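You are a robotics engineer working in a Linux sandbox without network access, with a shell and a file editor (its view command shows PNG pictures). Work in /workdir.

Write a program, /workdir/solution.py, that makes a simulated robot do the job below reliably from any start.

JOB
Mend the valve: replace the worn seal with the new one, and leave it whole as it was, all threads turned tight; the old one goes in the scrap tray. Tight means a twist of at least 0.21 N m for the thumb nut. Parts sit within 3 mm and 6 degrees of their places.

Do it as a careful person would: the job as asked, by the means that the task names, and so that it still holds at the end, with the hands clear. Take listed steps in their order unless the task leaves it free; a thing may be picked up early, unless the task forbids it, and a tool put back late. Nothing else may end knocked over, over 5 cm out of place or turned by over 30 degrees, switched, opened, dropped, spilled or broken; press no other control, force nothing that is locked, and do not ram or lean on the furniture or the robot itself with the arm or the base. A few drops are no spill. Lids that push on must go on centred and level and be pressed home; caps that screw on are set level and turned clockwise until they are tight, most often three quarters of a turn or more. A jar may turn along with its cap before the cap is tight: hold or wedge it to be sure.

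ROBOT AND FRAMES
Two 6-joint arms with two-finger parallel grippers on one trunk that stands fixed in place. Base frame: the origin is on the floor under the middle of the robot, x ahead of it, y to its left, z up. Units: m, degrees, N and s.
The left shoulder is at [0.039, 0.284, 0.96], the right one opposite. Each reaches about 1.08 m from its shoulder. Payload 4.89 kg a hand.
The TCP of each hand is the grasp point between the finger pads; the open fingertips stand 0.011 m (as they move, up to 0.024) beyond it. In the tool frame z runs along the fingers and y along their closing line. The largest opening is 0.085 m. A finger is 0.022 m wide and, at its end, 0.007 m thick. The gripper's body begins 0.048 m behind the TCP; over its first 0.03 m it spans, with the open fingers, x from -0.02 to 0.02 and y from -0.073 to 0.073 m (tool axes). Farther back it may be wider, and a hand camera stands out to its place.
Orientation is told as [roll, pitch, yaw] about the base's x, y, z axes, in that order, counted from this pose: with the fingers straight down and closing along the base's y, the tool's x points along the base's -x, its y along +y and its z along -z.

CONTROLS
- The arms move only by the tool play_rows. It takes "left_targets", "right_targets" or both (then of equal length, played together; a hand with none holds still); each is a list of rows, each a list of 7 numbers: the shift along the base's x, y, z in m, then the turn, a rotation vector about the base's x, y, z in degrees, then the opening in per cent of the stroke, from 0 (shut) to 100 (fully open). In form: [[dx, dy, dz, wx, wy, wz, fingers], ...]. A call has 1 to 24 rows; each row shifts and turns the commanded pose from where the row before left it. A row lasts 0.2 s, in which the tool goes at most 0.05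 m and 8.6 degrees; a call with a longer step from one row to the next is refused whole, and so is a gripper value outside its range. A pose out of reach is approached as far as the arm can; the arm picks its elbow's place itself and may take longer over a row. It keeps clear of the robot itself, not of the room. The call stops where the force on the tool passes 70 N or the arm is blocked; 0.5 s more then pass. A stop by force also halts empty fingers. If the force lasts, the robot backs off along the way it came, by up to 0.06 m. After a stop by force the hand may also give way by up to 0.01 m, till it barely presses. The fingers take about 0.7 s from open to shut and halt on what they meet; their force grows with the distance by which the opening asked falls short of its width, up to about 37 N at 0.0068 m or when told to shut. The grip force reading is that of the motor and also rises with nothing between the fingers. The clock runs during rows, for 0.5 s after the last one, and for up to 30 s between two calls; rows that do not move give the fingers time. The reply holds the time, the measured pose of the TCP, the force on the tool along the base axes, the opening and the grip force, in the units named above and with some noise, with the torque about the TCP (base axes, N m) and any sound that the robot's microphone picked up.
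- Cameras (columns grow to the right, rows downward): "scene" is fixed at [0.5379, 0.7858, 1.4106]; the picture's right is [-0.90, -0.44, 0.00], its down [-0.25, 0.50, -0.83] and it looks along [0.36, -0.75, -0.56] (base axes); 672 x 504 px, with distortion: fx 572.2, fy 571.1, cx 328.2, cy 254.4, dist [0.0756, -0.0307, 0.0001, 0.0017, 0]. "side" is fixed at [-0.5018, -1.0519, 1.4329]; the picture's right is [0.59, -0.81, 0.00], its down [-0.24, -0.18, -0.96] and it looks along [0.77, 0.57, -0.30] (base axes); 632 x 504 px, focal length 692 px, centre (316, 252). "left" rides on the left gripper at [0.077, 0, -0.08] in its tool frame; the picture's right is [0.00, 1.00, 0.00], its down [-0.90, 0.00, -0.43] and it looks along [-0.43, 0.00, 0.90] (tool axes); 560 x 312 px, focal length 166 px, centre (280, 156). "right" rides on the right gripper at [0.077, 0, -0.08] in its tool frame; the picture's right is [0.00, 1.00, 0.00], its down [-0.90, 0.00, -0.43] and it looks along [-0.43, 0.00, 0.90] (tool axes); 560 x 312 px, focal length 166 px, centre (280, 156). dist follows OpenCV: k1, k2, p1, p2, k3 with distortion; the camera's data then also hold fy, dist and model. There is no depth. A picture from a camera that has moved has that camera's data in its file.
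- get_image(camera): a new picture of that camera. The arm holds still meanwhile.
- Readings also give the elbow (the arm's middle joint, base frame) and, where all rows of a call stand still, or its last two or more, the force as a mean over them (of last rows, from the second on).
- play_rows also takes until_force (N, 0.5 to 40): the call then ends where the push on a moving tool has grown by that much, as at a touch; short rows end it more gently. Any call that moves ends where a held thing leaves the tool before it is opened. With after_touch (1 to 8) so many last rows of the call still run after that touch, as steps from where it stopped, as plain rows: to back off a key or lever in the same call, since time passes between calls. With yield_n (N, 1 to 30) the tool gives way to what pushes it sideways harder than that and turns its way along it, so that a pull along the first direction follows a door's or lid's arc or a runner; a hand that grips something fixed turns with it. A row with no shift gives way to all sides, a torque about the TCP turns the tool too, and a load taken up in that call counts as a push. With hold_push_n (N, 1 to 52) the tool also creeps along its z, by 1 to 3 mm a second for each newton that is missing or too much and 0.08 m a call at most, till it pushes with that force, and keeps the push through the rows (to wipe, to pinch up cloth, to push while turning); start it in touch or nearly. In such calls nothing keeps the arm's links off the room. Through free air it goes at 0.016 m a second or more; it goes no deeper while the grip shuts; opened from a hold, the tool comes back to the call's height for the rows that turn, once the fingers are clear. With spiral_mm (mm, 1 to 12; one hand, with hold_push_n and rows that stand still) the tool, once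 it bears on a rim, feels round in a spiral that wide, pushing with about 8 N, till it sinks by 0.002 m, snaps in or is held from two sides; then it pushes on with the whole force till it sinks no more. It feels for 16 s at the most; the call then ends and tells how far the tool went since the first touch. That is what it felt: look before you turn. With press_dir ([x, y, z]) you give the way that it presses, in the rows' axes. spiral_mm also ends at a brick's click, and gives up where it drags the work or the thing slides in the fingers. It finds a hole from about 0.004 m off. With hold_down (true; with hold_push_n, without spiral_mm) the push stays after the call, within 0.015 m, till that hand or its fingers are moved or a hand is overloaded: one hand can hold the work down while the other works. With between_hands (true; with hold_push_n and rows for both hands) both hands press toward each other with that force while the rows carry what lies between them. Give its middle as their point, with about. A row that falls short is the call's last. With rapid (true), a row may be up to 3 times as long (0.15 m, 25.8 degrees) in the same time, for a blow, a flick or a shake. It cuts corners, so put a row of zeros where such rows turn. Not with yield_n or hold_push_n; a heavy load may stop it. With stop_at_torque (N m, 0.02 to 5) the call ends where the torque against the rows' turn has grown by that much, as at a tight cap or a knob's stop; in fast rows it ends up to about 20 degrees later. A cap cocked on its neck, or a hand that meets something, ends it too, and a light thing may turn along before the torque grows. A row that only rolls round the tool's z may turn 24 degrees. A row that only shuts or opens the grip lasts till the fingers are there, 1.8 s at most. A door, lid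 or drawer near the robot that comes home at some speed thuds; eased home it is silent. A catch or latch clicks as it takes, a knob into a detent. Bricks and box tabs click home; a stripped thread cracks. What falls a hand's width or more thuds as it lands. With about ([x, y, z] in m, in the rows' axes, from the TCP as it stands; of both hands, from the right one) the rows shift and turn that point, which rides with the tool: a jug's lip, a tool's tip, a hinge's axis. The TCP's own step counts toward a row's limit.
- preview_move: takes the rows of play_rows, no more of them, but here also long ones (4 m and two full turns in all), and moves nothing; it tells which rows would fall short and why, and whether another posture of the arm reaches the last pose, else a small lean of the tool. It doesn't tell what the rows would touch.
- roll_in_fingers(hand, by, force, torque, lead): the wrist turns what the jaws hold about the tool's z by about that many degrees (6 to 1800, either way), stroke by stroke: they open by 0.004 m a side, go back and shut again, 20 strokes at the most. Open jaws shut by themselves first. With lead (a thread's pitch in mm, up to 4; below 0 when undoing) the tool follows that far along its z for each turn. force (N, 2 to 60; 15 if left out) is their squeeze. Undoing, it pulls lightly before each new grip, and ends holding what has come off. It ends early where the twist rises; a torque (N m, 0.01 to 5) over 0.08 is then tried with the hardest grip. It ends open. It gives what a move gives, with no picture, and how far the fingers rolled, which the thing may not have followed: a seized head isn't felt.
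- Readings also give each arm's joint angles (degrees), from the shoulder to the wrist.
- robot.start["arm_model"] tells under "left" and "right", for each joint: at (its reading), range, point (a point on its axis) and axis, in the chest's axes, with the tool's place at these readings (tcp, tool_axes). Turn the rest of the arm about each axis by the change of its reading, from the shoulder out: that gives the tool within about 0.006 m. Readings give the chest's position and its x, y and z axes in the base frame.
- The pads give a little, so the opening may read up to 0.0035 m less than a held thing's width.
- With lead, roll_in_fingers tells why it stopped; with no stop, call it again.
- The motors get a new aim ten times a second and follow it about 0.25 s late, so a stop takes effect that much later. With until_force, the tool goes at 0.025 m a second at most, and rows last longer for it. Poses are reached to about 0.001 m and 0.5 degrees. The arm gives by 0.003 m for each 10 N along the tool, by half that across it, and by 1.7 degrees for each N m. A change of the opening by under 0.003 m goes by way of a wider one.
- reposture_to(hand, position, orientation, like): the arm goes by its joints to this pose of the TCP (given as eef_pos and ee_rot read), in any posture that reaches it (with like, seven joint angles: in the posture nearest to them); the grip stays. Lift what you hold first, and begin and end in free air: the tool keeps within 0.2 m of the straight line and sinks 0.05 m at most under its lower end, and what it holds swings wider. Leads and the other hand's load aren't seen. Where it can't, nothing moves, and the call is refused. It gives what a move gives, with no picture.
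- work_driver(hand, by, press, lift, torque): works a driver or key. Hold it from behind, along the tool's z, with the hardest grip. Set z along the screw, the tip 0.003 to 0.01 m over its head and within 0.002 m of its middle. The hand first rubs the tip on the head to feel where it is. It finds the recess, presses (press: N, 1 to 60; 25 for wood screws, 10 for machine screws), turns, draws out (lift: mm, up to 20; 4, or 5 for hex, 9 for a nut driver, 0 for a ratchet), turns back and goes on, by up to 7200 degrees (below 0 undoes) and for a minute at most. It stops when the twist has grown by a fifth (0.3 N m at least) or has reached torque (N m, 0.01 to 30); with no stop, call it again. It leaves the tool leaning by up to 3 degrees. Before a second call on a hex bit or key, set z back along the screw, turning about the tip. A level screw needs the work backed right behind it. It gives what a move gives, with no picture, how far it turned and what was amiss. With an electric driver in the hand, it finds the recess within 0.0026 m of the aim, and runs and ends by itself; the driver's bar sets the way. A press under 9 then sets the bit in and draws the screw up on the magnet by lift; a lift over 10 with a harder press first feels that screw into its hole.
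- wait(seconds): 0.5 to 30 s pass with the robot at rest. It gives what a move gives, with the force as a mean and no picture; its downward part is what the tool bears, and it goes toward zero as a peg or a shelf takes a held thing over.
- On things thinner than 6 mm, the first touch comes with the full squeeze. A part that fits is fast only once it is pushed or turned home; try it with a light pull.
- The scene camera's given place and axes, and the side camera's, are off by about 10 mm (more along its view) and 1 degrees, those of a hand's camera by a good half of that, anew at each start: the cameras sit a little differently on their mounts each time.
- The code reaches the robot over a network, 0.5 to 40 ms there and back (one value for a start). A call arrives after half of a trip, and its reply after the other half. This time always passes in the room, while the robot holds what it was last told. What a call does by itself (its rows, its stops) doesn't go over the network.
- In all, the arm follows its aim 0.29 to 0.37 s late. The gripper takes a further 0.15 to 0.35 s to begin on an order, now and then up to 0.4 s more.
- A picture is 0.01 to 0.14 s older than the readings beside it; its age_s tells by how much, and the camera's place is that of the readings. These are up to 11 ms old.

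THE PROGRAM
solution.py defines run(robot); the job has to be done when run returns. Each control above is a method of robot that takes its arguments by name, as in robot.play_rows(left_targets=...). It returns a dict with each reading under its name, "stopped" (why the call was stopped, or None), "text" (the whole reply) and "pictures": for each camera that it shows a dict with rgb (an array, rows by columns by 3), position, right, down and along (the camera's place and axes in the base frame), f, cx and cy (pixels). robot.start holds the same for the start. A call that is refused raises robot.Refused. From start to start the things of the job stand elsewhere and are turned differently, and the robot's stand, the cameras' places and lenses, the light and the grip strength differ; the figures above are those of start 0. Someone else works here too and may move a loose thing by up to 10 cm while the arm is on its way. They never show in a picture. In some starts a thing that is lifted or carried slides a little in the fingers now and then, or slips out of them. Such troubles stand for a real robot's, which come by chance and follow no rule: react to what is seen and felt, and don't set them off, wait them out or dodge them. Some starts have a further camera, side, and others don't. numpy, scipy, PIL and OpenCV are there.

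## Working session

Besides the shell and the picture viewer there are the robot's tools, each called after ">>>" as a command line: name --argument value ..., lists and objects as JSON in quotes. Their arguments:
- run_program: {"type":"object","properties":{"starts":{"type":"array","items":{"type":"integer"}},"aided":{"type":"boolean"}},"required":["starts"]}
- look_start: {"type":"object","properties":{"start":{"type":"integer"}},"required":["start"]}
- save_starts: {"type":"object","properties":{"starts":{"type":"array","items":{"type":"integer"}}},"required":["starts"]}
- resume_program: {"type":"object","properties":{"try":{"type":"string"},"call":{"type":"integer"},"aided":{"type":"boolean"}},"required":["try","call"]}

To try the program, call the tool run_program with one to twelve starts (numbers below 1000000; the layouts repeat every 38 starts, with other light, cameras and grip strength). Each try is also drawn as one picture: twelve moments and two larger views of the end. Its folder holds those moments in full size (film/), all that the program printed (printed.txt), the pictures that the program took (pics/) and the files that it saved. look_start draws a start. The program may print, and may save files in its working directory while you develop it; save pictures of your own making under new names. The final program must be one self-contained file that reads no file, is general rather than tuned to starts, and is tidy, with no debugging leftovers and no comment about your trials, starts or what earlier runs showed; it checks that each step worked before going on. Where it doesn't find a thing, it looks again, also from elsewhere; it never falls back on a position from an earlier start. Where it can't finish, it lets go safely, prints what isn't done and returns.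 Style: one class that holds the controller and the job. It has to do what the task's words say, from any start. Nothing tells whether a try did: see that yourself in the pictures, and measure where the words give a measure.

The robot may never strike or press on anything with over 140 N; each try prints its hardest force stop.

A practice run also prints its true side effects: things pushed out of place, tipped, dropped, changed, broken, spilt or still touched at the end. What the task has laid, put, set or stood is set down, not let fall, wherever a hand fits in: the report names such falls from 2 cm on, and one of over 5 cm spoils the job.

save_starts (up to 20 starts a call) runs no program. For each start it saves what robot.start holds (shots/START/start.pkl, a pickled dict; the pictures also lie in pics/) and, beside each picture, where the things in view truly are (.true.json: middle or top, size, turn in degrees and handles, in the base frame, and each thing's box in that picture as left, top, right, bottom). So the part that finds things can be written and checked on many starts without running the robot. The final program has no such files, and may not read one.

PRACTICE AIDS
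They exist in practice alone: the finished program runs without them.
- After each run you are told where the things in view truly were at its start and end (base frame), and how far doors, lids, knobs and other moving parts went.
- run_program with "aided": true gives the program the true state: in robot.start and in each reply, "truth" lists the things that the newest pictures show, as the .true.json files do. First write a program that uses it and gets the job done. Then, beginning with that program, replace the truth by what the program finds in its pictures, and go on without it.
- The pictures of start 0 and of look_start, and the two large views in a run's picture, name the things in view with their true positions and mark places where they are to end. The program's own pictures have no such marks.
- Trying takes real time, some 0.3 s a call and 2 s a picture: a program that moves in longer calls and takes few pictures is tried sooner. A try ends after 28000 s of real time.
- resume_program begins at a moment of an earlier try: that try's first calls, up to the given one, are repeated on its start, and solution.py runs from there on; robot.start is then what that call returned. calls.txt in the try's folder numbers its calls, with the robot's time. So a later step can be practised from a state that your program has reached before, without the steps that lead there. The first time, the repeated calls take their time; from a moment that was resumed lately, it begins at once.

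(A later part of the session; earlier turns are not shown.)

```bash
cd /workdir; grep -v ' play ' runs/014_start0/log.txt | cut -c1-250 | sed 's/  */ /g' | head -300
```

```text
 11.5 LOOK 1
 11.5 valve_in [ 739. -106.6 851.7 0. 0. -0.2] [0.91, 0.91, 0.9, 0.75, 0.74, 68]
 14.7 LOOK 2
 14.7 valve_in [ 739.2 -106.6 852.3 0. 0. 0. ] [0.9, 0.91, 0.49, 0.91]
 17.9 LOOK 3
 17.9 valve_in [ 753.7 -112.5 852.7 0. 0. -0.2] [0.87, 0.4, 0.37, 0.8]
 21.9 LOOK 4
 21.9 valve_in [ 738.8 -106.1 851.9 0. 0. -0.2] [0.89, 0.35, 0.35, 0.28]
 25.9 LOOK 5
 25.9 valve_in [742.5 -90.3 851.9 0. 0. -0.2] [0.88, 0.46, 0.32, 0.89]
 29.3 LOOK 6
 29.3 valve_in [ 734.1 -105.4 845.6 0. 0. -0.3] [0.9, 0.39, 0.25, 0.21]
 29.3 calibrate [ 750.1 -100.4 839.6 0. 0. 0.2] mount [-64.5 4.9 67.9 113.3 113.6 25.9] [0.88]
 40.1 LOOK 7
 40.1 valve_in [ 750.7 -100.7 843. 0. 0. 0.1] [0.91, 0.91, 0.59, 0.38]
 43.4 LOOK 8
 43.4 valve_in [749.8 -99.6 843.3 0. 0. -0. ] [0.9, 0.9, 0.44, 0.32]
 47.7 LOOK 9
 47.7 valve_in [ 750.2 -100.5 843.6 0. 0. 0.1] [0.92, 0.91, 0.44, 0.34]
 51.6 LOOK 10
 51.6 valve_in [ 750.1 -100.4 843.5 0. 0. 0.1] [0.88, 0.88, 0.43, 0.31]
 55.2 LOOK 11
 55.2 valve_in [ 748.3 -100.1 843.4 0. 0. 0.1] [0.88, 0.34, 0.88, 0.25]
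 55.2 calibrate [ 750. -100.2 839.6 0. 0. 0. ] mount [-76.6 -0.8 76.4 113.5 113.1 25.9] [0.87]
 55.2 > survey 
 59.9 LOOK 12
 59.9 recognise None []
 59.9 recognise [ 152.6 458.4 -101.1 -0. 0.4 17. ] [(0.7, 0.98), (0.41, 0.44), (0.41, 0.39), (0.44, 0.38), (0.45, 0.4), (0.46, 0.41), (0.43, 0.42)]
 67.5 LOOK 13
 67.5 recognise [ 292.9 -330.1 -101.4 0.2 0.4 0.3] [(0.89, 1.0), (0.69, 0.8), (0.41, 0.73), (0.42, 0.68), (0.41, 0.59)]
 67.5 > take_off handle
 71.3 LOOK 14
 71.3 recognise [ 0. 0.6 32.3 0.1 -0.8 0.2] [(0.82, 0.99)]
 71.3 spot handle truth [ 750.9 -100. 874. ] yaw 0 tilt 2 err [-0.9 0.3 -2.1]
 71.3 > pick handle 
 73.6 LOOK 15
 73.6 recognise [-0. 0.8 32.4 0.3 -0.7 0.3] [(0.86, 0.99)]
 73.6 spot handle truth [ 750.9 -100. 874. ] yaw 0 tilt 2 err [-0.9 0.5 -2.1]
 82.4 > set_down handle 
 86.8 LOOK 16
 86.8 measure_hold handle held [ 0.9 0.1 -26.1 -0. 0.1 0.1] [(0.89, 0.98)] truth [ 719.2 -389. 784.6] yaw 0 tilt 9 err [-0.6 0.3 -1.8]
 89.7 > release handle
 93.3 LOOK 17
 93.3 recognise [ -30.6 -290.3 -96.7 -0.1 -7.6 0.7] [(0.6, 0.97)]
 93.3 spot handle truth [ 721.7 -391. 741.1] yaw 0 tilt 6 err [-1.3 0.2 1.8]
 93.3 > take_off right nut
 97.4 LOOK 18
 97.4 recognise [ -0.7 -80.1 8.8 0.1 0. -0. ] [(0.83, 0.92)]
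 97.4 spot right nut truth [ 750. -180. 849.] yaw 0 tilt 0 err [-0.4 -0.4 -0.6]
 97.4 > pick right nut 
 98.4 LOOK 19
 98.4 recognise [ -0.2 -79.6 9. 0.1 -0. -0. ] [(0.85, 0.91)]
 98.4 spot right nut truth [ 750. -180. 849.] yaw 0 tilt 0 err [ 0.1 -0. -0.4]
 101.2 > unscrew right nut
 198.3 > set_down right nut 
 205.2 LOOK 20
 205.2 measure_hold right nut held [ 0.6 0. -27. -0. -0.9 -0. ] [(0.72, 0.95)] truth [ 710. -286. 781.] yaw 257 tilt 1 err [ 0.4 0.4 -0.1]
 208.3 > release right nut
 211.7 LOOK 21
 211.7 recognise [ -40.2 -184.4 -100. -0. -0.1 0. ] [(0.82, 0.97)]
 211.7 spot right nut truth [ 711. -285. 740.] yaw 257 tilt 0 err [-0.6 0.1 -0.4]
 211.7 > take_off left nut
 216.3 LOOK 22
 216.3 recognise [ 0.3 80.2 8.9 -0. 0. 0. ] [(0.86, 0.91)]
 216.3 spot left nut truth [750. -20. 849.] yaw 0 tilt 0 err [ 0.1 -0.2 -0.6]
 216.3 > pick left nut 
 217.3 LOOK 23
 217.3 recognise [ 0.4 80.1 8.8 -0.1 0. 0. ] [(0.89, 0.92)]
 217.3 spot left nut truth [750. -20. 849.] yaw 0 tilt 0 err [ 0.2 -0.3 -0.6]
 220.2 > unscrew left nut
 331.6 > set_down left nut 
 338.8 LOOK 24
 338.8 measure_hold left nut held [ 0.5 0.1 -27.3 -0. -0.8 -0. ] [(0.71, 0.95)] truth [ 788. -287. 782.] yaw 262 tilt 0 err [ 0.9 0.4 -0.4]
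 342.1 > release left nut
 345.9 LOOK 25
 345.9 recognise [ 40.8 -183.9 -100.2 -0.3 -0.4 -0.3] [(0.84, 0.97)]
 345.9 spot left nut truth [ 792. -285. 740.] yaw 262 tilt 0 err [-0.6 0.9 -0.6]
 345.9 > take_off cover
 349.8 LOOK 26
 349.8 recognise [ 0.1 0.3 -0.1 -0. -0. 0.2] [(0.85, 0.93)]
 349.8 spot cover truth [ 750. -100. 840.] yaw 0 tilt 0 err [ 0.2 -0.1 -0.6]
 349.8 > pick cover 
 352.0 LOOK 27
 352.0 recognise [-0.2 0. -0.3 -0. -0.1 0.1] [(0.82, 0.92)]
 352.0 spot cover truth [ 750. -100. 840.] yaw 0 tilt 0 err [-0.1 -0.3 -0.7]
 363.9 > set_down cover 
 369.3 LOOK 28
 369.3 measure_hold cover held [ -0.4 0.1 -34.9 0.1 0.1 -0.3] [(0.86, 0.97)] truth [ 751. -568. 780.] yaw -1 tilt 0 err [ 0.5 -0.1 0.6]
 372.3 > release cover
 376.0 LOOK 29
 376.0 recognise [ -0.5 -471.2 -99.8 -0. 0.1 0. ] [(0.92, 0.97)]
 376.0 spot cover truth [ 751. -572. 740.] yaw 0 tilt 0 err [-0. 0.5 -0.2]
 376.0 > take_off rotor
 382.2 LOOK 30
 382.2 recognise [ 0.9 0.7 -24. -0. -0.1 -4.3] [(0.88, 1.0)]
 382.2 spot rotor truth [ 750. -100. 817.] yaw 1 tilt 0 err [ 1. 0.4 -1.5]
 382.2 > pick rotor 
 385.4 LOOK 31
 385.4 recognise [ 1.6 0.8 -25.5 -0. -0.3 -3. ] [(0.9, 1.0)]
 385.4 spot rotor truth [ 750. -100. 817.] yaw 1 tilt 0 err [ 1.6 0.4 -2.9]
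 394.9 > set_down rotor 
 400.3 LOOK 32
 400.3 measure_hold rotor held [ -1.7 -0. -82.2 -0.1 0.3 0. ] [(0.88, 1.0)] truth [ 819. -389. 780.] yaw 1 tilt 0 err [0.2 0.3 0.2]
 403.6 > release rotor
 407.0 LOOK 33
 407.0 recognise [ 71.9 -290.5 -99.9 -0.1 0.1 -0. ] [(0.84, 1.0)]
 407.0 spot rotor truth [ 823. -391. 740.] yaw 0 tilt 0 err [-0.2 0.4 -0.4]
 407.0 > scrap 
 411.9 LOOK 34
 411.9 recognise [ -0.2 0.7 -27.7 -0.3 -0.2 0.2] [(0.77, 0.85)]
 411.9 spot worn seal truth [750. -99. 812.] yaw 0 tilt 0 err [-0.1 -0.7 -0.1]
 411.9 > pick worn seal 
 413.0 reaches NO [1038. -429.6 872.1 0. 0. 0.2]
 413.0 reaches NO [1032.5 -429.6 874.2 0. -15. 0.2]
 414.6 LOOK 35
 414.6 recognise [ 0.1 0.9 -28.3 -0.1 -0.3 0.2] [(0.65, 0.83)]
 414.6 spot worn seal truth [750. -99. 812.] yaw 0 tilt 0 err [ 0.2 -0.4 -0.7]
 424.2 > set_down worn seal 
 431.9 LOOK 36
 431.9 measure_hold worn seal held [ -5.2 0.2 -33. 0.1 25.2 -0. ] [(0.74, 0.91)] truth [1036. -430. 781.] yaw 0 tilt 0 err [0.7 0. 0.4]
 435.8 > release worn seal
 439.2 LOOK 37
 439.2 recognise [ 288.4 -331. -95.8 -0.1 -0.3 0.3] [(0.83, 0.94)]
 439.2 spot worn seal truth [1039. -430. 744.] yaw 0 tilt 0 err [ 0.4 -0.5 -0.3]
 439.2 > put_in new seal
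 451.3 LOOK 38
 451.3 recognise [ 155.9 460.9 -100.1 -0. 0.2 16.8] [(0.86, 1.01)]
 451.3 spot new seal truth [906. 360. 740.] yaw 137 tilt 0 err [-0.2 0.7 -0.5]
 451.3 > pick new seal 
 455.6 LOOK 39
 455.6 recognise [156.2 460.6 -99.4 0.1 -0.1 16.7] [(0.84, 1.0)]
 455.6 spot new seal truth [906. 360. 740.] yaw 137 tilt 0 err [0.1 0.4 0.2]
 461.9 > insert new seal 
 470.4 LOOK 40
 470.4 measure_hold new seal held [ -0.1 0. -30.3 0.1 -0.7 0.2] [(0.72, 0.99)] truth [ 750. -102. 854.] yaw 120 tilt 0 err [-0.2 0.4 0. ]
 483.4 > release new seal
 486.9 LOOK 41
 486.9 recognise [ 0.5 0.4 -28. 0.1 -0. -0.4] [(0.75, 0.95)]
 486.9 spot new seal truth [ 750. -100. 812.] yaw 120 tilt 0 err [ 0.5 0.2 -0.4]
 486.9 > put_in rotor
 497.8 LOOK 42
 497.8 recognise [ 73. -290.6 -100.5 -0.3 0.5 1. ] [(0.77, 1.0)]
 497.8 spot rotor truth [ 823. -391. 740.] yaw 0 tilt 0 err [ 1. 0.3 -0.9]
 497.8 > pick rotor 
 500.3 LOOK 43
 500.3 recognise [ 71.8 -290.5 -100.6 -0.1 -0.1 0.1] [(0.82, 1.0)]
 500.3 spot rotor truth [ 823. -391. 740.] yaw 0 tilt 0 err [-0.2 0.3 -1. ]
 510.1 PRINT Trouble: the fingers did not close on the rotor.
 510.1 > recover 
 512.5 > put_in rotor
 512.5 LOOK 44
 512.5 recognise None [(0.31, 0.26)]
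 512.5 recognise [ 112.2 -346.4 -100.2 -0.2 0. 1.2] [(0.78, 1.0), (0.34, 0.76), (0.73, 0.32), (0.33, 0.63), (0.32, 0.64), (0.39, 0.58), (0.23, 0.26), (0.81, 0.12)]
 512.5 spot rotor truth [ 863. -446. 740.] yaw 3 tilt 0 err [ 0.3 -0.4 -0.6]
 512.5 > pick rotor 
 515.0 LOOK 45
 515.0 recognise [ 111.6 -346.5 -99.8 -0.2 -0.2 -0.5] [(0.83, 1.0)]
 515.0 spot rotor truth [ 863. -446. 740.] yaw 3 tilt 0 err [-0.3 -0.5 -0.2]
 522.1 > insert rotor 
 524.0 PRINT Trouble: the right hand was stopped (stopped in row 5 (right hand): the held thing left the tool; the commanded pose is now the measured one).
 524.0 > recover 
 524.0 > release rotor
 527.5 > put_in rotor
 527.5 LOOK 46
 527.5 recognise None [(0.37, 0.28)]
 527.5 recognise [ 113.3 -344.5 -100.3 0. -0.1 0.6] [(0.84, 1.0), (0.49, 0.64), (0.34, 0.56), (0.26, 0.61), (0.44, 0.56), (0.37, 0.65), (0.28, 0.54), (0.35, 0.56), (0.62, 0.09)]
 527.5 spot rotor truth [ 864. -444. 740.] yaw 2 tilt 0 err [ 0.4 -0.5 -0.7]
 527.5 > pick rotor 
 529.5 LOOK 47
 529.5 recognise [ 112.8 -343.7 -100.1 -0.1 -0.3 -0.4] [(0.85, 1.0)]
 529.5 spot rotor truth [ 864. -444. 740.] yaw 2 tilt 0 err [-0.1 0.2 -0.5]
 535.9 > insert rotor 
 542.0 LOOK 48
 542.0 measure_hold rotor held [ 0.7 0.3 -84. 0.1 -0.5 0. ] [(0.71, 1.0)] truth [ 753. -100. 854.] yaw 1 tilt 0 err [ 0.4 0.1 -0.7]
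 553.3 > release rotor
 557.0 LOOK 49
 557.0 recognise [ 0.1 -0.1 -24.3 -0.1 -0.1 6. ] [(0.86, 1.0)]
 557.0 spot rotor truth [ 750. -101. 817.] yaw 0 tilt 0 err [ 0.1 0.5 -1.7]
 557.0 > put_in cover
 562.5 LOOK 50
 562.5 recognise [ -0.2 -471.5 -99.8 -0. 0. -0. ] [(0.9, 0.97)]
 562.5 spot cover truth [ 751. -572. 740.] yaw 0 tilt 0 err [ 0.3 0.2 -0.3]
 562.5 > pick cover 
 565.1 LOOK 51
 565.1 recognise [ 0.1 -471.4 -100.1 -0.1 0.1 -0. ] [(0.92, 0.97)]
 565.1 spot cover truth [ 751. -572. 740.] yaw 0 tilt 0 err [ 0.5 0.2 -0.5]
 572.6 > insert cover 
 578.1 LOOK 52
 578.1 measure_hold cover held [ 0.1 0.1 -35.3 0.2 -0.2 -0.3] [(0.86, 0.96)] truth [ 750. -101. 904.] yaw 0 tilt 0 err [ 0.1 -0.2 0.9]
 595.9 > release cover
 599.4 LOOK 53
 599.4 recognise [-0. 0.4 0.1 -0. 0. 0.1] [(0.84, 0.93)]
 599.4 spot cover truth [ 750. -100. 840.] yaw 0 tilt 0 err [ 0. 0.1 -0.4]
 599.4 > fasten right nut
 602.9 LOOK 54
 602.9 recognise [ -40.1 -184.4 -99.9 0. -0.2 -0. ] [(0.81, 0.95)]
 602.9 spot right nut truth [ 711. -285. 740.] yaw 257 tilt 0 err [-0.5 0.1 -0.4]
 602.9 > pick right nut 
 605.6 LOOK 55
 605.6 recognise [ -39.9 -184.4 -99.9 0. -0.2 -0. ] [(0.79, 0.97)]
 605.6 spot right nut truth [ 711. -285. 740.] yaw 257 tilt 0 err [-0.2 0.1 -0.3]
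 615.3 > insert right nut 
 619.0 LOOK 56
 619.0 measure_hold right nut held [ 1.1 0. -27.4 -0. -0.9 -0. ] [(0.78, 0.94)] truth [ 751. -179. 879.] yaw 258 tilt 0 err [ 1.3 -0.5 -0.6]
 626.0 > release right nut
 629.4 LOOK 57
 629.4 recognise [ -0.3 -80. 14.3 0.1 -0.1 0.1] [(0.81, 0.94)]
 629.4 spot right nut truth [ 750. -180. 855.] yaw 254 tilt 0 err [-0. -0.3 -1.1]
 629.4 > screw_down right nut
 630.3 LOOK 58
 630.3 recognise [ 0.3 -79.9 14.2 0.1 -0.2 -0. ] [(0.81, 0.95)]
 630.3 spot right nut truth [ 750. -180. 855.] yaw 254 tilt 0 err [ 0.6 -0.3 -1.2]
 766.7 LOOK 59
 766.7 recognise [ -0.4 -79.8 8.8 0. 0. 0. ] [(0.81, 0.92)]
 766.7 spot right nut truth [ 750. -180. 849.] yaw 197 tilt 0 err [-0.1 -0.2 -0.6]
 766.7 > fasten left nut
 769.6 LOOK 60
 769.6 recognise [ 40.9 -184.2 -100.2 -0.3 -0.4 0. ] [(0.76, 0.95)]
 769.6 spot left nut truth [ 792. -285. 740.] yaw 262 tilt 0 err [-0.4 0.5 -0.6]
 769.6 > pick left nut 
 771.1 LOOK 61
 771.1 recognise [ 41.5 -184.2 -100.1 -0.3 -0.5 0. ] [(0.78, 0.97)]
 771.1 spot left nut truth [ 792. -285. 740.] yaw 262 tilt 0 err [ 0.1 0.5 -0.5]
 777.3 > insert left nut 
 781.8 LOOK 62
 781.8 measure_hold left nut held [ 0.8 0.2 -28. 0. -1.2 0. ] [(0.79, 0.95)] truth [750. -21. 877.] yaw 262 tilt 1 err [ 0.8 0.7 -0.4]
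 789.8 > release left nut
 793.5 LOOK 63
 793.5 recognise [ 0.8 80.1 14.4 0.1 -0.1 0.3] [(0.83, 0.94)]
 793.5 spot left nut truth [750. -20. 855.] yaw 261 tilt 0 err [ 0.6 -0.3 -1. ]
 793.5 > screw_down left nut
 794.3 LOOK 64
 794.3 recognise [ 0.4 80.1 14.3 0.1 -0.2 -0. ] [(0.82, 0.95)]
 794.3 spot left nut truth [750. -20. 855.] yaw 261 tilt 0 err [ 0.2 -0.2 -1.1]
 928.1 LOOK 65
 928.1 recognise [-0.1 80.2 9.2 0. -0. -0. ] [(0.88, 0.93)]
 928.1 spot left nut truth [750. -20. 849.] yaw 256 tilt 0 err [-0.2 -0.1 -0.2]
 928.1 > put_in handle
 932.4 LOOK 66
 932.4 recognise [ -30. -290.8 -96.5 0.1 -7.5 -1.6] [(0.7, 0.98)]
 932.4 spot handle truth [ 721.7 -391. 741.1] yaw 0 tilt 6 err [-0.8 -0.2 2.1]
 932.4 > pick handle 
 934.0 LOOK 67
 934.0 recognise [ -30.4 -289.5 -97.5 0.1 -7.3 0.7] [(0.76, 0.98)]
 934.0 spot handle truth [ 721.7 -391. 741.1] yaw 0 tilt 6 err [-1.2 1.1 1. ]
 944.3 > insert handle 
 949.0 LOOK 68
 949.0 measure_hold handle held [ 1.2 0.1 -28. -0. -0.8 0.1] [(0.89, 0.98)] truth [ 752.9 -100. 905. ] yaw 0 tilt 2 err [-1. -0.2 -0.9]
 956.7 > release handle
 960.1 LOOK 69
 960.1 recognise [-0.3 0.9 32.7 0. -0.9 0.3] [(0.8, 0.99)]
 960.1 spot handle truth [ 750.9 -100. 874. ] yaw 0 tilt 2 err [-1.2 0.5 -1.8]
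 964.2 PRINT The valve is mended.
 964.2 PRINT time 964.2 pictures 69
```

View /workdir/runs/014_start0/film.png

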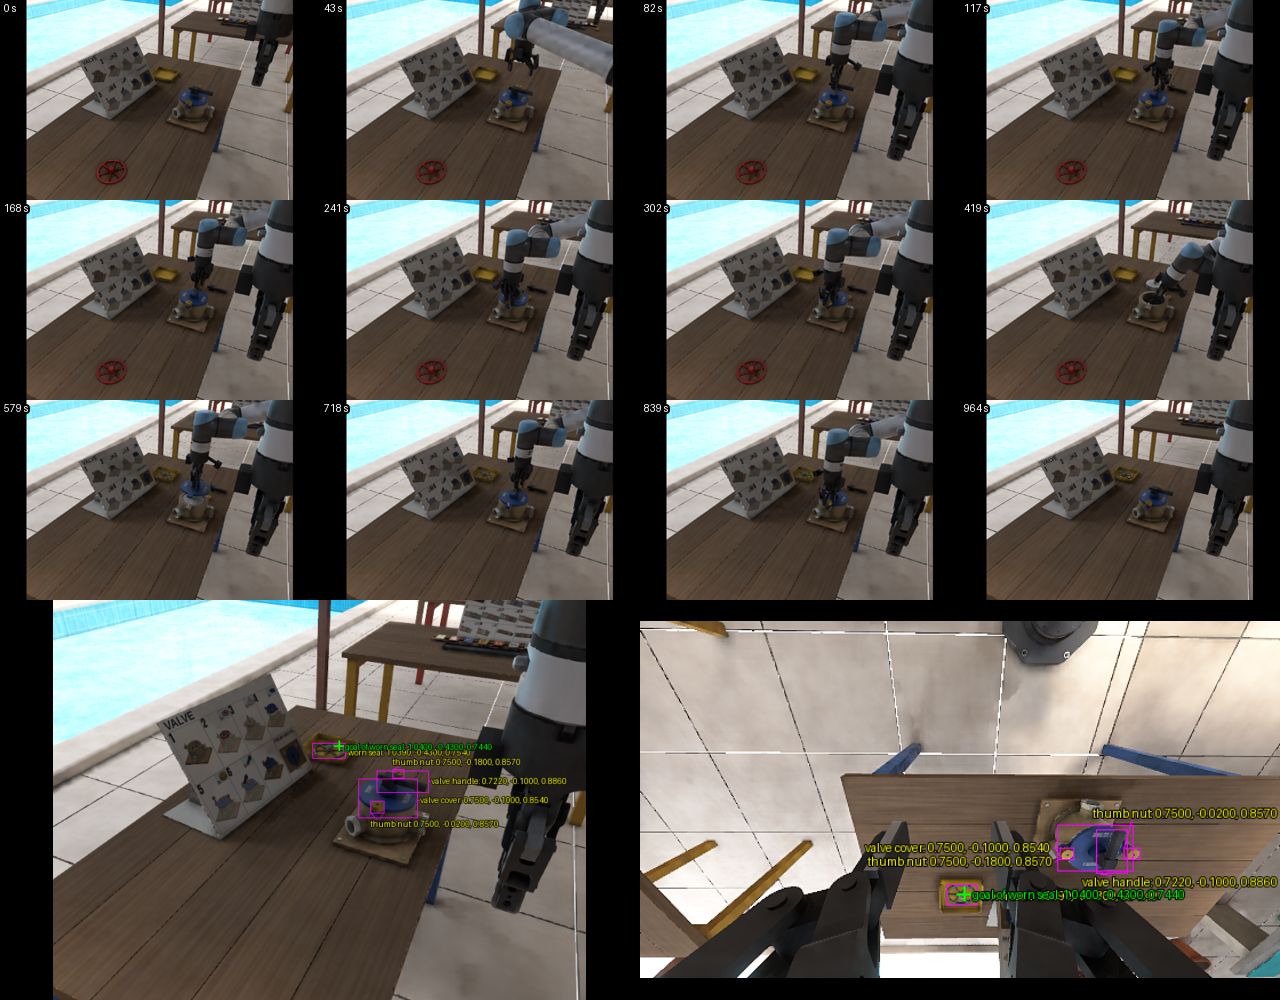

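```bash
cd /workdir && cp -r dev dev_bak1; cat > dev/lg.sh <<'E'
#!/bin/bash
# lg.sh run t0 t1
awk -v a=$2 -v b=$3 '$1>=a && $1<=b' /workdir/runs/$1*/log.txt | sed -E "s/  +/ /g; s/stopped in row ([0-9]+) \((right|left) hand\)/row \1/; s/'until_force'/uf/; s/the force on the tool changed by as much as asked.*/FORCE/; s/\[ /[/g; s/, /,/g" | cut -c1-${4:-200}
E
chmod +x dev/lg.sh; ls -la --time-style=full-iso runs/014_start0/{solution.py,log.txt,v001.pkl} | cut -c30-; dev/lg.sh 014 500 527; dev/lg.sh 014 578 596;  dev/lg.sh 014 725 767
```

```text
94 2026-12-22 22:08:57.230850445 +0000 runs/014_start0/log.txt
28 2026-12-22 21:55:41.485332647 +0000 runs/014_start0/solution.py
81 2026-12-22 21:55:54.194830282 +0000 runs/014_start0/v001.pkl
 500.3 play 2 r [73.8 -289.8 46.4 0.1 0.7 0. ] F[-0.7,0.2,-1.0] T[0.0,0.03,-0.02] op 35.5/0 
 500.3 LOOK 43
 500.3 recognise [71.8 -290.5 -100.6 -0.1 -0.1 0.1] [(0.82,1.0)]
 500.3 spot rotor truth [823. -391. 740.] yaw 0 tilt 0 err [-0.2 0.3 -1. ]
 501.6 play 3 r [72. -289. 5.8 -0.1 -0. 0. ] F[0.6,0.3,0.1] T[0.0,-0.04,-0.02] op 35.5/0 
 503.2 play 5 {uf: 6} r [70.6 -291.4 -16.3 -0.1 -0. 0. ] F[0.9,0.1,0.2] T[0.03,0.04,0.03] op 35.5/0 
 504.0 play 1 r [71.5 -291.1 -16.5 -0.3 -0.7 0. ] F[-0.5,0.4,-0.2] T[-0.01,0.01,-0.01] op 35.5/0 
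 504.9 play 1 r [72. -289.4 -16.3 -0.1 -0. 0. ] F[0.1,0.1,-0.5] T[0.0,-0.04,0.03] op 35.5/0 
 505.7 play 1 r [72.5 -290.4 -17.1 -0.1 -0. 0. ] F[0.2,0.3,0.3] T[0.05,0.01,0.03] op 35.5/0 
 506.5 play 1 r [70.9 -290.2 -17.2 -0.1 -0. 0. ] F[0.3,-0.2,0.2] T[-0.02,0.01,0.04] op 35.5/0 
 507.3 play 1 r [72.4 -290.5 -16.3 -0.1 -0. 0. ] F[0.5,-0.7,-0.8] T[-0.02,0.01,0.04] op 35.5/0 
 508.7 play 1 r [72.4 -290.5 -16.4 -0.1 0. -0.5] F[-0.3,0.2,0.2] T[-0.01,0.0,0.02] op 0.0/30 
 510.1 play 1 r [72.4 -290.5 -16.3 -0.1 0. -0.5] F[0.6,0.0,-0.5] T[-0.02,-0.01,-0.02] op 36.2/0 
 510.1 PRINT Trouble: the fingers did not close on the rotor.
 510.1 > recover 
 512.5 play 9 r [71.9 -291.3 110.2 -0.1 0. -0.5] F[-0.4,0.3,-0.2] T[0.01,-0.04,0.01] op 36.2/0 
 512.5 > put_in rotor
 512.5 LOOK 44
 512.5 recognise None [(0.31,0.26)]
 512.5 recognise [112.2 -346.4 -100.2 -0.2 0. 1.2] [(0.78,1.0),(0.34,0.76),(0.73,0.32),(0.33,0.63),(0.32,0.64),(0.39,0.58),(0.23,0.26),(0.81,0.12)]
 512.5 spot rotor truth [863. -446. 740.] yaw 3 tilt 0 err [0.3 -0.4 -0.6]
 512.5 > pick rotor 
 513.9 play 2 r [111.3 -345.6 108.6 -0. 0.1 0.1] F[0.1,0.8,0.2] T[-0.03,0.01,0.02] op 36.2/0 
 515.0 play 2 r [112.4 -345.3 49.1 -0.3 -0.4 0.1] F[-0.2,-0.1,1.1] T[0.02,-0.03,-0.01] op 36.2/0 
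 515.0 LOOK 45
 515.0 recognise [111.6 -346.5 -99.8 -0.2 -0.2 -0.5] [(0.83,1.0)]
 515.0 spot rotor truth [863. -446. 740.] yaw 3 tilt 0 err [-0.3 -0.5 -0.2]
 516.2 play 3 r [112.6 -346.6 6.1 -0.2 -0.3 0.1] F[0.2,0.2,-1.0] T[0.0,-0.01,-0.02] op 36.2/0 
 517.8 play 5 {uf: 6} r [111.2 -346.5 -14.3 -0.2 -0.3 0. ] F[-0.2,0.7,0.1] T[0.01,0.01,0.0] op 36.2/0 
 518.6 play 1 r [111.1 -346.4 -16.7 -0.5 0.2 -0.5] F[-0.6,-0.8,-0.3] T[0.01,0.03,-0.02] op 36.2/0 
 519.5 play 1 r [111.1 -346.5 -16.3 -0.2 -0.3 0. ] F[0.5,0.4,0.2] T[0.02,-0.01,0.03] op 36.2/0 
 520.9 play 1 r [111.1 -346.6 -16.3 -0.2 -0.3 0. ] F[-0.4,0.0,-0.1] T[0.0,0.02,0.01] op 11.2/37 
 522.1 play 3 {uf: 20} r [110.3 -345.8 -6.2 -0.2 -0.3 0. ] F[-0.5,-0.1,-1.2] T[0.03,0.0,-0.02] op 11.2/37 
 522.1 > insert rotor 
 524.0 play 5 r [112.1 -346. 159.8 -0.2 -0.3 0. ] F[0.2,0.1,-0.4] T[0.01,0.0,0.0] op 0.2/30 STOP row 5: the held thing left the tool; the commanded pose is now the measured one 
 524.0 PRINT Trouble: the right hand was stopped (row 5: the held thing left the tool; the commanded pose is now the measured one).
 524.0 > recover 
 524.0 > release rotor
 525.4 play 1 r [112.2 -346. 159.7 -0.2 -0.3 0. ] F[0.1,0.0,-0.7] T[-0.01,-0.04,-0.04] op 35.9/0 
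 526.6 play 3 r [112. -346.2 189.7 -0.2 -0.3 0. ] F[-0.1,-0.4,0.2] T[0.02,-0.01,-0.01] op 35.9/0 
 578.1 play 1 r [-0.3 -0.9 100.6 -0.1 -0.3 0.3] F[0.2,0.0,-1.9] T[0.0,-0.02,0.0] op 40.0/37 
 578.1 LOOK 52
 578.1 measure_hold cover held [0.1 0.1 -35.3 0.2 -0.2 -0.3] [(0.86,0.96)] truth [750. -101. 904.] yaw 0 tilt 0 err [0.1 -0.2 0.9]
 579.0 play 1 r [-1.2 1. 90.4 -0.3 0.2 0.3] F[-0.7,-0.3,-1.3] T[-0.03,0.0,0.04] op 40.0/37 
 579.8 play 1 r [0.6 -0.2 89.8 -0.3 0.2 0.3] F[-0.1,0.0,-1.9] T[-0.03,0.02,0.0] op 40.0/37 
 580.6 play 1 r [0.6 -0.2 90.3 -0.3 0.2 0.3] F[0.7,0.4,-1.7] T[0.02,-0.03,-0.01] op 40.0/37 
 581.4 play 1 r [-0.3 -0.4 90.9 0.2 0.4 0.4] F[0.8,0.3,-1.0] T[0.0,0.0,-0.01] op 40.0/36 
 582.2 play 1 r [0.6 0.2 90.2 -0.3 0.2 -0.2] F[-1.1,0.6,-2.1] T[0.02,0.02,-0.03] op 40.0/36 
 583.4 play 3 {uf: 4} r [-0.3 -0. 85.2 -0.3 0.2 0.3] F[0.0,0.1,-1.4] T[0.02,0.01,0.0] op 40.0/36 
 584.6 play 3 {uf: 4} r [-0.4 -0.2 79.4 -0.3 0.2 0.3] F[1.2,1.0,-1.2] T[-0.01,-0.02,-0.03] op 40.0/36 
 585.9 play 3 {uf: 4} r [0.4 0.4 75.9 0.2 0.4 0.4] F[1.3,0.4,-2.0] T[-0.01,0.0,0.02] op 40.0/36 
 587.1 play 3 {uf: 4} r [1. -0.7 69.8 -0.1 -0.3 0.3] F[-0.8,-0.7,-1.5] T[-0.02,0.01,0.01] op 40.0/36 
 588.3 play 3 {uf: 4} r [-0.4 0.6 65.4 -0.3 0.2 0.3] F[0.7,-0.5,-1.0] T[-0.01,-0.05,0.01] op 40.0/36 
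 589.5 play 3 {uf: 4} r [-0.1 -0.3 60. 0.2 0.4 0.4] F[0.7,-0.1,-3.0] T[-0.02,-0.01,-0.02] op 40.0/36 
 590.7 play 3 {uf: 4} r [0. -0.4 55.6 -0.3 0.2 0.4] F[-0.2,0.7,-1.9] T[-0.03,-0.03,0.01] op 40.0/36 
 592.0 play 3 {uf: 4} r [-0.5 0.3 49.4 -0.3 0.2 0.4] F[0.4,-0.8,-1.5] T[-0.01,0.0,0.03] op 40.0/36 
 593.2 play 3 {uf: 4} r [0.7 0.1 45.5 -0.3 0.2 0.4] F[0.4,-0.3,-1.5] T[0.01,-0.02,0.03] op 40.0/37 
 594.4 play 3 {uf: 4} r [0.1 -0.2 40.7 0.2 0.4 -0.2] F[1.7,0.1,-1.7] T[-0.02,0.0,-0.01] op 40.0/37 
 595.9 play 5 {uf: 4} r [0.1 0.6 35.7 -0.3 0.2 0.4] F[0.4,-0.1,-1.2] T[-0.02,0.01,-0.02] op 40.0/36 STOP row 5: the force on the tool changed by as much as was asked; the commanded pose now lies on th
 595.9 > release cover
 725.4 play 29 {'stop_at_torque': 0.12} r [-0.2 -79.5 35.2 0.3 -0. -132.1] F[-1.3,2.5,-0.1] T[-0.05,-0.04,0.02] op 26.8/37 
 726.8 play 1 r [0.3 -80.5 37.3 0.3 -0. -132.1] F[-0.3,-0.2,-0.5] T[0.01,0.0,-0.04] op 46.7/0 
 730.4 play 15 r [0.2 -80.2 36.9 -0.2 0.2 148.4] F[-0.2,0.9,0.4] T[0.01,-0.03,0.02] op 46.7/0 
 731.2 play 1 r [0.5 -80.2 36.1 0.2 -0.3 147.8] F[0.9,-0.4,0.3] T[-0.03,0.01,-0.03] op 46.7/0 
 732.0 play 1 r [0.5 -80.2 36.1 -0.2 0.2 148.3] F[0.2,0.3,0.2] T[-0.02,0.01,-0.03] op 46.7/0 
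 732.9 play 1 r [-1.1 -79.7 36. -0.2 0.2 148.3] F[-0.2,0.6,0.2] T[-0.01,-0.02,0.01] op 46.7/0 
 733.7 play 1 r [0.3 -79.9 36.2 0.2 -0.3 147.8] F[0.7,0.8,-0.2] T[0.02,0.03,-0.01] op 46.7/0 
 734.9 play 1 r [0.2 -80.2 36.2 0.2 -0.3 147.7] F[-0.3,-1.6,0.3] T[-0.04,-0.03,0.0] op 27.8/37 
 742.8 play 29 {'stop_at_torque': 0.12} r [-0.4 -79.6 34.8 -0.2 0.3 -110. ] F[-1.4,0.6,-0.1] T[0.01,0.08,-0.09] op 26.5/37 STOP row 4: the torque grew by the amount asked; the commanded pose is now th
 744.5 play 1 r [-0.4 -79.7 34.8 -0.2 0.3 -113.4] F[-0.8,-0.9,1.9] T[0.06,0.03,0.04] op 26.5/37 
 745.3 play 1 r [-0.4 -79.7 34.8 -0.2 0.4 -117.2] F[-1.6,-0.6,3.3] T[-0.03,-0.09,0.16] op 26.5/37 
 746.1 play 1 r [-0.4 -79.7 34.8 -0.2 0.3 -121.3] F[0.7,-0.3,1.6] T[0.02,-0.16,0.26] op 26.5/37 
 746.9 play 1 r [-0.4 -79.7 34.8 -0.2 0.3 -125.2] F[1.6,0.2,2.0] T[0.01,0.01,0.25] op 26.5/37 
 747.7 play 1 r [-0.4 -79.7 34.8 -0.2 0.3 -129. ] F[-1.7,-0.9,4.7] T[0.0,-0.02,0.34] op 26.5/37 
 748.9 play 1 r [0.1 -79.7 33.6 -0.2 0.3 -129.6] F[-0.5,0.0,0.0] T[0.04,0.04,-0.01] op 46.9/0 
 752.3 play 14 r [0.2 -79.7 34. 0.1 -0. 148.1] F[-0.1,0.3,-0.2] T[-0.01,-0.01,0.01] op 46.9/0 
 753.1 play 1 r [0.1 -79.8 36.2 -0. -0.1 147.9] F[0.2,0.5,-0.9] T[0.05,0.03,0.0] op 46.9/0 
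 754.8 play 1 r [-0.3 -79.9 36.4 -0. -0.1 147.9] F[-0.7,-0.7,0.2] T[0.09,0.02,-0.05] op 28.0/37 
 755.6 play 1 r [-0.2 -79.9 36.4 -0. -0.1 143.9] F[0.2,0.0,-0.2] T[-0.05,-0.04,-0.06] op 27.1/36 
 756.4 play 1 r [-0.2 -79.9 36.4 -0. -0.1 140.8] F[1.3,-0.4,-0.2] T[-0.05,0.04,0.3] op 26.7/36 
 757.2 play 1 r [-0.2 -79.9 36.4 -0. -0.1 137. ] F[0.5,-0.3,0.5] T[-0.05,0.08,0.37] op 26.7/37 
 758.0 play 1 r [-0.2 -79.9 36.4 -0.1 -0.1 132.9] F[-1.6,-0.5,0.8] T[0.01,-0.01,0.46] op 26.7/37 
 758.8 play 1 r [-0.2 -79.9 36.4 -0.1 -0.1 129.1] F[-0.4,-0.3,0.1] T[0.02,0.04,0.52] op 26.7/37 
 759.6 play 1 r [-0.2 -79.9 36.4 -0.1 -0.1 129. ] F[-0.3,-0.4,2.8] T[0.0,0.3,0.02] op 26.7/37 
 761.1 play 1 r [-0.5 -79.9 35.6 -0.1 -0.2 129. ] F[0.3,-0.5,-0.2] T[0.0,0.0,0.02] op 47.0/0 
 762.5 play 4 r [-0.1 -79.6 65.8 -0.1 -0.2 129. ] F[0.3,0.1,-0.1] T[0.03,0.01,0.0] op 47.0/0 
 766.7 play 18 r [-0.7 -79.8 102.7 -0.1 -0.1 0.1] F[0.5,-0.1,-1.0] T[-0.01,0.0,0.01] op 47.0/0 
 766.7 LOOK 59
 766.7 recognise [-0.4 -79.8 8.8 0. 0. 0. ] [(0.81,0.92)]
 766.7 spot right nut truth [750. -180. 849.] yaw 197 tilt 0 err [-0.1 -0.2 -0.6]
 766.7 > fasten left nut
```

```bash
cd /workdir && dev/lg.sh 014 101 135; dev/lg.sh 014 180 199;  dev/lg.sh 014 885 925
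```

```text
 101.2 play 5 {uf: 6} r [1. -79.9 36.1 -0.2 -0.5 0.3] F[0.1,0.2,-0.4] T[0.0,0.01,0.0] op 46.9/0 
 101.2 > unscrew right nut
 103.3 play 7 r [0.6 -79.4 36.2 -0.6 -0.3 -132.1] F[-0.3,0.2,-0.2] T[0.0,0.03,0.0] op 46.9/0 
 104.1 play 1 r [1. -79.5 36.4 0.1 0.4 -131.9] F[-0.2,0.1,0.3] T[0.03,0.0,0.01] op 46.9/0 
 104.9 play 1 r [-0.3 -79.9 36. 0.1 -0.2 -131.9] F[-0.1,0.0,1.0] T[-0.03,0.02,-0.02] op 46.9/0 
 106.9 play 1 r [-0.3 -79.9 35.9 0.1 -0.2 -131.9] F[-0.5,-0.1,-0.2] T[0.03,0.01,-0.01] op 28.9/37 
 110.3 play 14 r [-0.2 -80. 36.7 0.2 0.2 148.1] F[3.2,3.1,0.2] T[-0.01,0.02,-0.05] op 28.9/37 
 111.5 play 1 r [-1.3 -80.4 36.7 0.2 0.2 148.1] F[0.8,-1.1,0.5] T[0.02,-0.01,0.0] op 46.8/0 
 115.2 play 15 r [-1.7 -79.6 36.8 0.1 -0.2 -132.2] F[0.2,-0.4,-1.0] T[0.0,-0.02,-0.02] op 46.8/0 
 116.0 play 1 r [1.2 -79.7 36.8 0.1 -0.2 -131.5] F[-1.1,-0.3,0.1] T[0.01,0.01,0.0] op 46.8/0 
 116.8 play 1 r [0.3 -80.1 36.7 0.1 0.4 -132. ] F[-0.4,-0.7,0.5] T[0.01,0.01,-0.02] op 46.8/0 
 118.8 play 1 r [-0.2 -79.6 36.9 0. 0.6 -132. ] F[-1.5,1.1,-0.1] T[0.05,0.02,0.02] op 28.9/36 
 122.3 play 14 r [-0.3 -80. 37.4 -0.2 -0.4 148.3] F[4.8,0.9,-2.6] T[-0.04,0.04,-0.02] op 28.9/38 
 124.0 play 1 r [-0.3 -80. 37.5 -0.2 -0.2 148.4] F[0.6,0.3,0.2] T[-0.03,0.0,0.02] op 46.9/0 
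 127.6 play 15 r [-0.2 -80.9 39.2 -0.3 0.3 -132.6] F[0.0,0.1,-0.2] T[-0.03,0.0,0.02] op 46.9/0 
 128.4 play 1 r [-0.3 -79.8 36.9 0.3 -0.3 -131.6] F[0.0,-0.3,-0.2] T[0.02,-0.03,-0.04] op 46.9/0 
 130.4 play 1 r [-0.1 -79.8 36.9 0.3 -0.3 -131.5] F[-1.5,0.5,1.0] T[-0.02,0.01,0.0] op 26.9/37 
 133.8 play 14 r [-0.1 -79.8 37.5 -0. 0.4 148.4] F[-0.3,0.2,-0.3] T[0.01,-0.01,-0.05] op 26.9/37 
 135.0 play 1 r [-0.1 -79.8 37.6 -0. 0.4 148.4] F[0.4,1.1,-0.3] T[0.0,0.01,0.02] op 46.9/0 
 182.2 play 14 r [-0. -80. 40.3 -0. 0.4 148.3] F[0.0,0.3,-0.1] T[0.02,-0.01,-0.01] op 26.9/36 
 183.4 play 5 {uf: 4} r [-0. -80. 40.3 -0. 0.4 148.2] F[-0.6,-0.7,0.5] T[0.02,-0.01,0.0] op 26.9/37 STOP row 4: the force on the tool changed by as much as was asked; the commanded pose now lies on th
 184.2 play 1 r [-0. -80. 40.3 -0. 0.4 148.2] F[0.1,0.2,0.2] T[-0.03,0.0,0.02] op 26.9/37 
 185.7 play 1 r [0.5 -79.8 40. -0. 0.4 148.2] F[0.0,0.0,-0.3] T[0.0,0.0,0.0] op 46.8/0 
 189.3 play 15 r [0.6 -79.8 39.8 -0. -0. -131.9] F[0.2,-0.8,-0.3] T[0.0,-0.01,0.0] op 46.8/0 
 190.1 play 1 r [-0.2 -80.1 40.9 0.1 -0.1 -131.7] F[0.3,0.4,0.0] T[-0.01,-0.01,-0.01] op 46.8/0 
 191.5 play 1 r [-0.4 -79.9 40.9 -0. -0. -131.7] F[-0.3,1.4,0.1] T[0.01,0.06,0.02] op 28.4/37 
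 194.9 play 14 r [-0.1 -79.9 43.6 0.2 0.2 148.1] F[-0.8,0.3,-1.0] T[0.02,-0.04,0.01] op 27.8/37 
 196.5 play 5 {uf: 4} r [-0.4 -80.8 47. 0.3 0.1 148. ] F[0.3,2.5,-0.9] T[0.06,0.01,-0.03] op 27.8/37 
 198.3 play 6 {uf: 6} r [-0.4 -79.6 63.3 0.2 0.2 148. ] F[-0.2,-0.7,-1.7] T[-0.01,0.01,0.0] op 27.8/37 
 198.3 > set_down right nut 
 891.8 play 29 {'stop_at_torque': 0.12} r [0.5 80.9 36.9 -0.3 -0. -119.9] F[0.4,-0.4,2.9] T[-0.01,0.03,0.05] op 26.9/38 
 893.0 play 1 r [0.2 80.9 36.5 -0.3 -0. -119.9] F[0.1,-0.5,-0.8] T[0.02,0.02,-0.01] op 47.3/0 
 896.6 play 15 r [-0.3 80.7 35.8 0.4 -0.4 160.1] F[1.0,-0.6,0.2] T[0.01,-0.01,0.02] op 47.3/0 
 897.4 play 1 r [0.4 79.6 36.7 -0.1 0.2 160. ] F[0.7,0.5,-0.4] T[-0.01,0.01,-0.03] op 47.3/0 
 898.2 play 1 r [-0.1 80.7 35.8 0.2 -0.3 160.5] F[0.4,0.3,-0.8] T[0.0,0.0,0.03] op 47.3/0 
 899.1 play 1 r [0.6 79.9 35.9 -0.1 0.2 160. ] F[0.0,-0.5,-0.4] T[0.01,0.04,-0.01] op 47.3/0 
 899.9 play 1 r [-0.4 79.3 36.3 -0.1 0.2 160. ] F[0.3,0.5,0.5] T[0.02,-0.03,-0.02] op 47.3/0 
 900.7 play 1 r [-0.2 80.6 36.1 -0.1 0.2 160. ] F[0.5,-0.1,0.3] T[0.05,-0.01,0.0] op 47.3/0 
 902.7 play 1 r [0.4 79.9 36.1 0. 0. 160.1] F[-0.3,0.0,-0.1] T[0.01,-0.01,0.0] op 28.4/37 
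 907.8 play 29 {'stop_at_torque': 0.12} r [-0.1 80.4 35. -0.1 0.1 -23.1] F[0.6,-0.5,0.9] T[-0.02,0.01,-0.13] op 26.6/37 STOP row 20: the torque grew by the amount asked; the commanded pose is now the 
 908.6 play 1 r [-0.1 80.4 35. -0.1 0.1 -26.7] F[-0.3,-0.8,0.6] T[-0.08,-0.02,0.11] op 26.6/36 
 909.4 play 1 r [-0.1 80.4 35. -0. 0.2 -30.9] F[-2.6,2.2,0.8] T[0.02,-0.03,0.15] op 26.6/37 
 910.2 play 1 r [-0.1 80.4 35. -0. 0.2 -34.8] F[-0.2,2.8,-0.1] T[0.0,-0.05,0.2] op 26.6/37 
 911.0 play 1 r [-0. 80.4 35. -0. 0.2 -38.6] F[-0.8,2.3,-0.7] T[-0.01,-0.04,0.22] op 26.6/37 
 911.8 play 1 r [-0. 80.4 35. 0. 0.3 -42.5] F[-1.0,1.7,-0.6] T[0.03,-0.04,0.21] op 26.6/37 
 913.5 play 1 r [-0. 80.4 34.9 0. 0.3 -47. ] F[0.4,1.7,0.3] T[0.06,-0.01,0.06] op 26.6/36 
 914.3 play 1 r [-0. 80.4 34.9 0. 0.3 -50.8] F[-1.4,-0.8,1.2] T[0.15,0.07,0.09] op 26.6/37 
 915.1 play 1 r [-0. 80.4 34.9 0.1 0.3 -54.6] F[-0.5,0.4,-0.4] T[0.07,0.01,0.1] op 26.6/38 
 915.9 play 1 r [-0. 80.4 34.9 0.1 0.3 -58.6] F[-0.4,-1.0,0.0] T[0.03,-0.09,0.16] op 26.6/37 
 916.8 play 1 r [-0. 80.4 34.9 0.2 0.3 -62.5] F[0.9,1.5,-0.2] T[0.01,-0.07,0.19] op 26.6/37 
 917.6 play 1 r [-0. 80.4 34.9 0.2 0.3 -66.7] F[0.8,0.0,0.2] T[-0.13,0.11,0.22] op 26.6/37 
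 918.4 play 1 r [0.1 80.4 34.9 0.1 0.3 -70.6] F[-2.6,-0.6,-0.3] T[0.02,-0.12,0.28] op 26.6/36 
 919.2 play 1 r [0.1 80.4 34.8 0.1 0.3 -74.3] F[0.0,-0.3,0.5] T[0.03,-0.21,0.24] op 26.6/37 
 920.0 play 1 r [0.1 80.4 34.8 0.1 0.3 -78.5] F[0.3,-0.2,0.5] T[-0.01,0.12,0.4] op 26.6/37 
 920.8 play 1 r [0.1 80.4 34.8 0.1 0.3 -82. ] F[-1.0,-0.7,-0.5] T[-0.08,0.25,0.42] op 26.6/37 
 921.8 play 1 r [0.1 80.4 34.7 0.1 0.3 -82.3] F[2.3,0.9,-1.6] T[0.1,0.17,-0.06] op 26.6/37 
 923.9 play 1 r [0.4 80.5 35.1 0.1 0.3 -82.2] F[0.0,-0.6,-0.1] T[0.03,-0.01,0.02] op 46.9/0 
```

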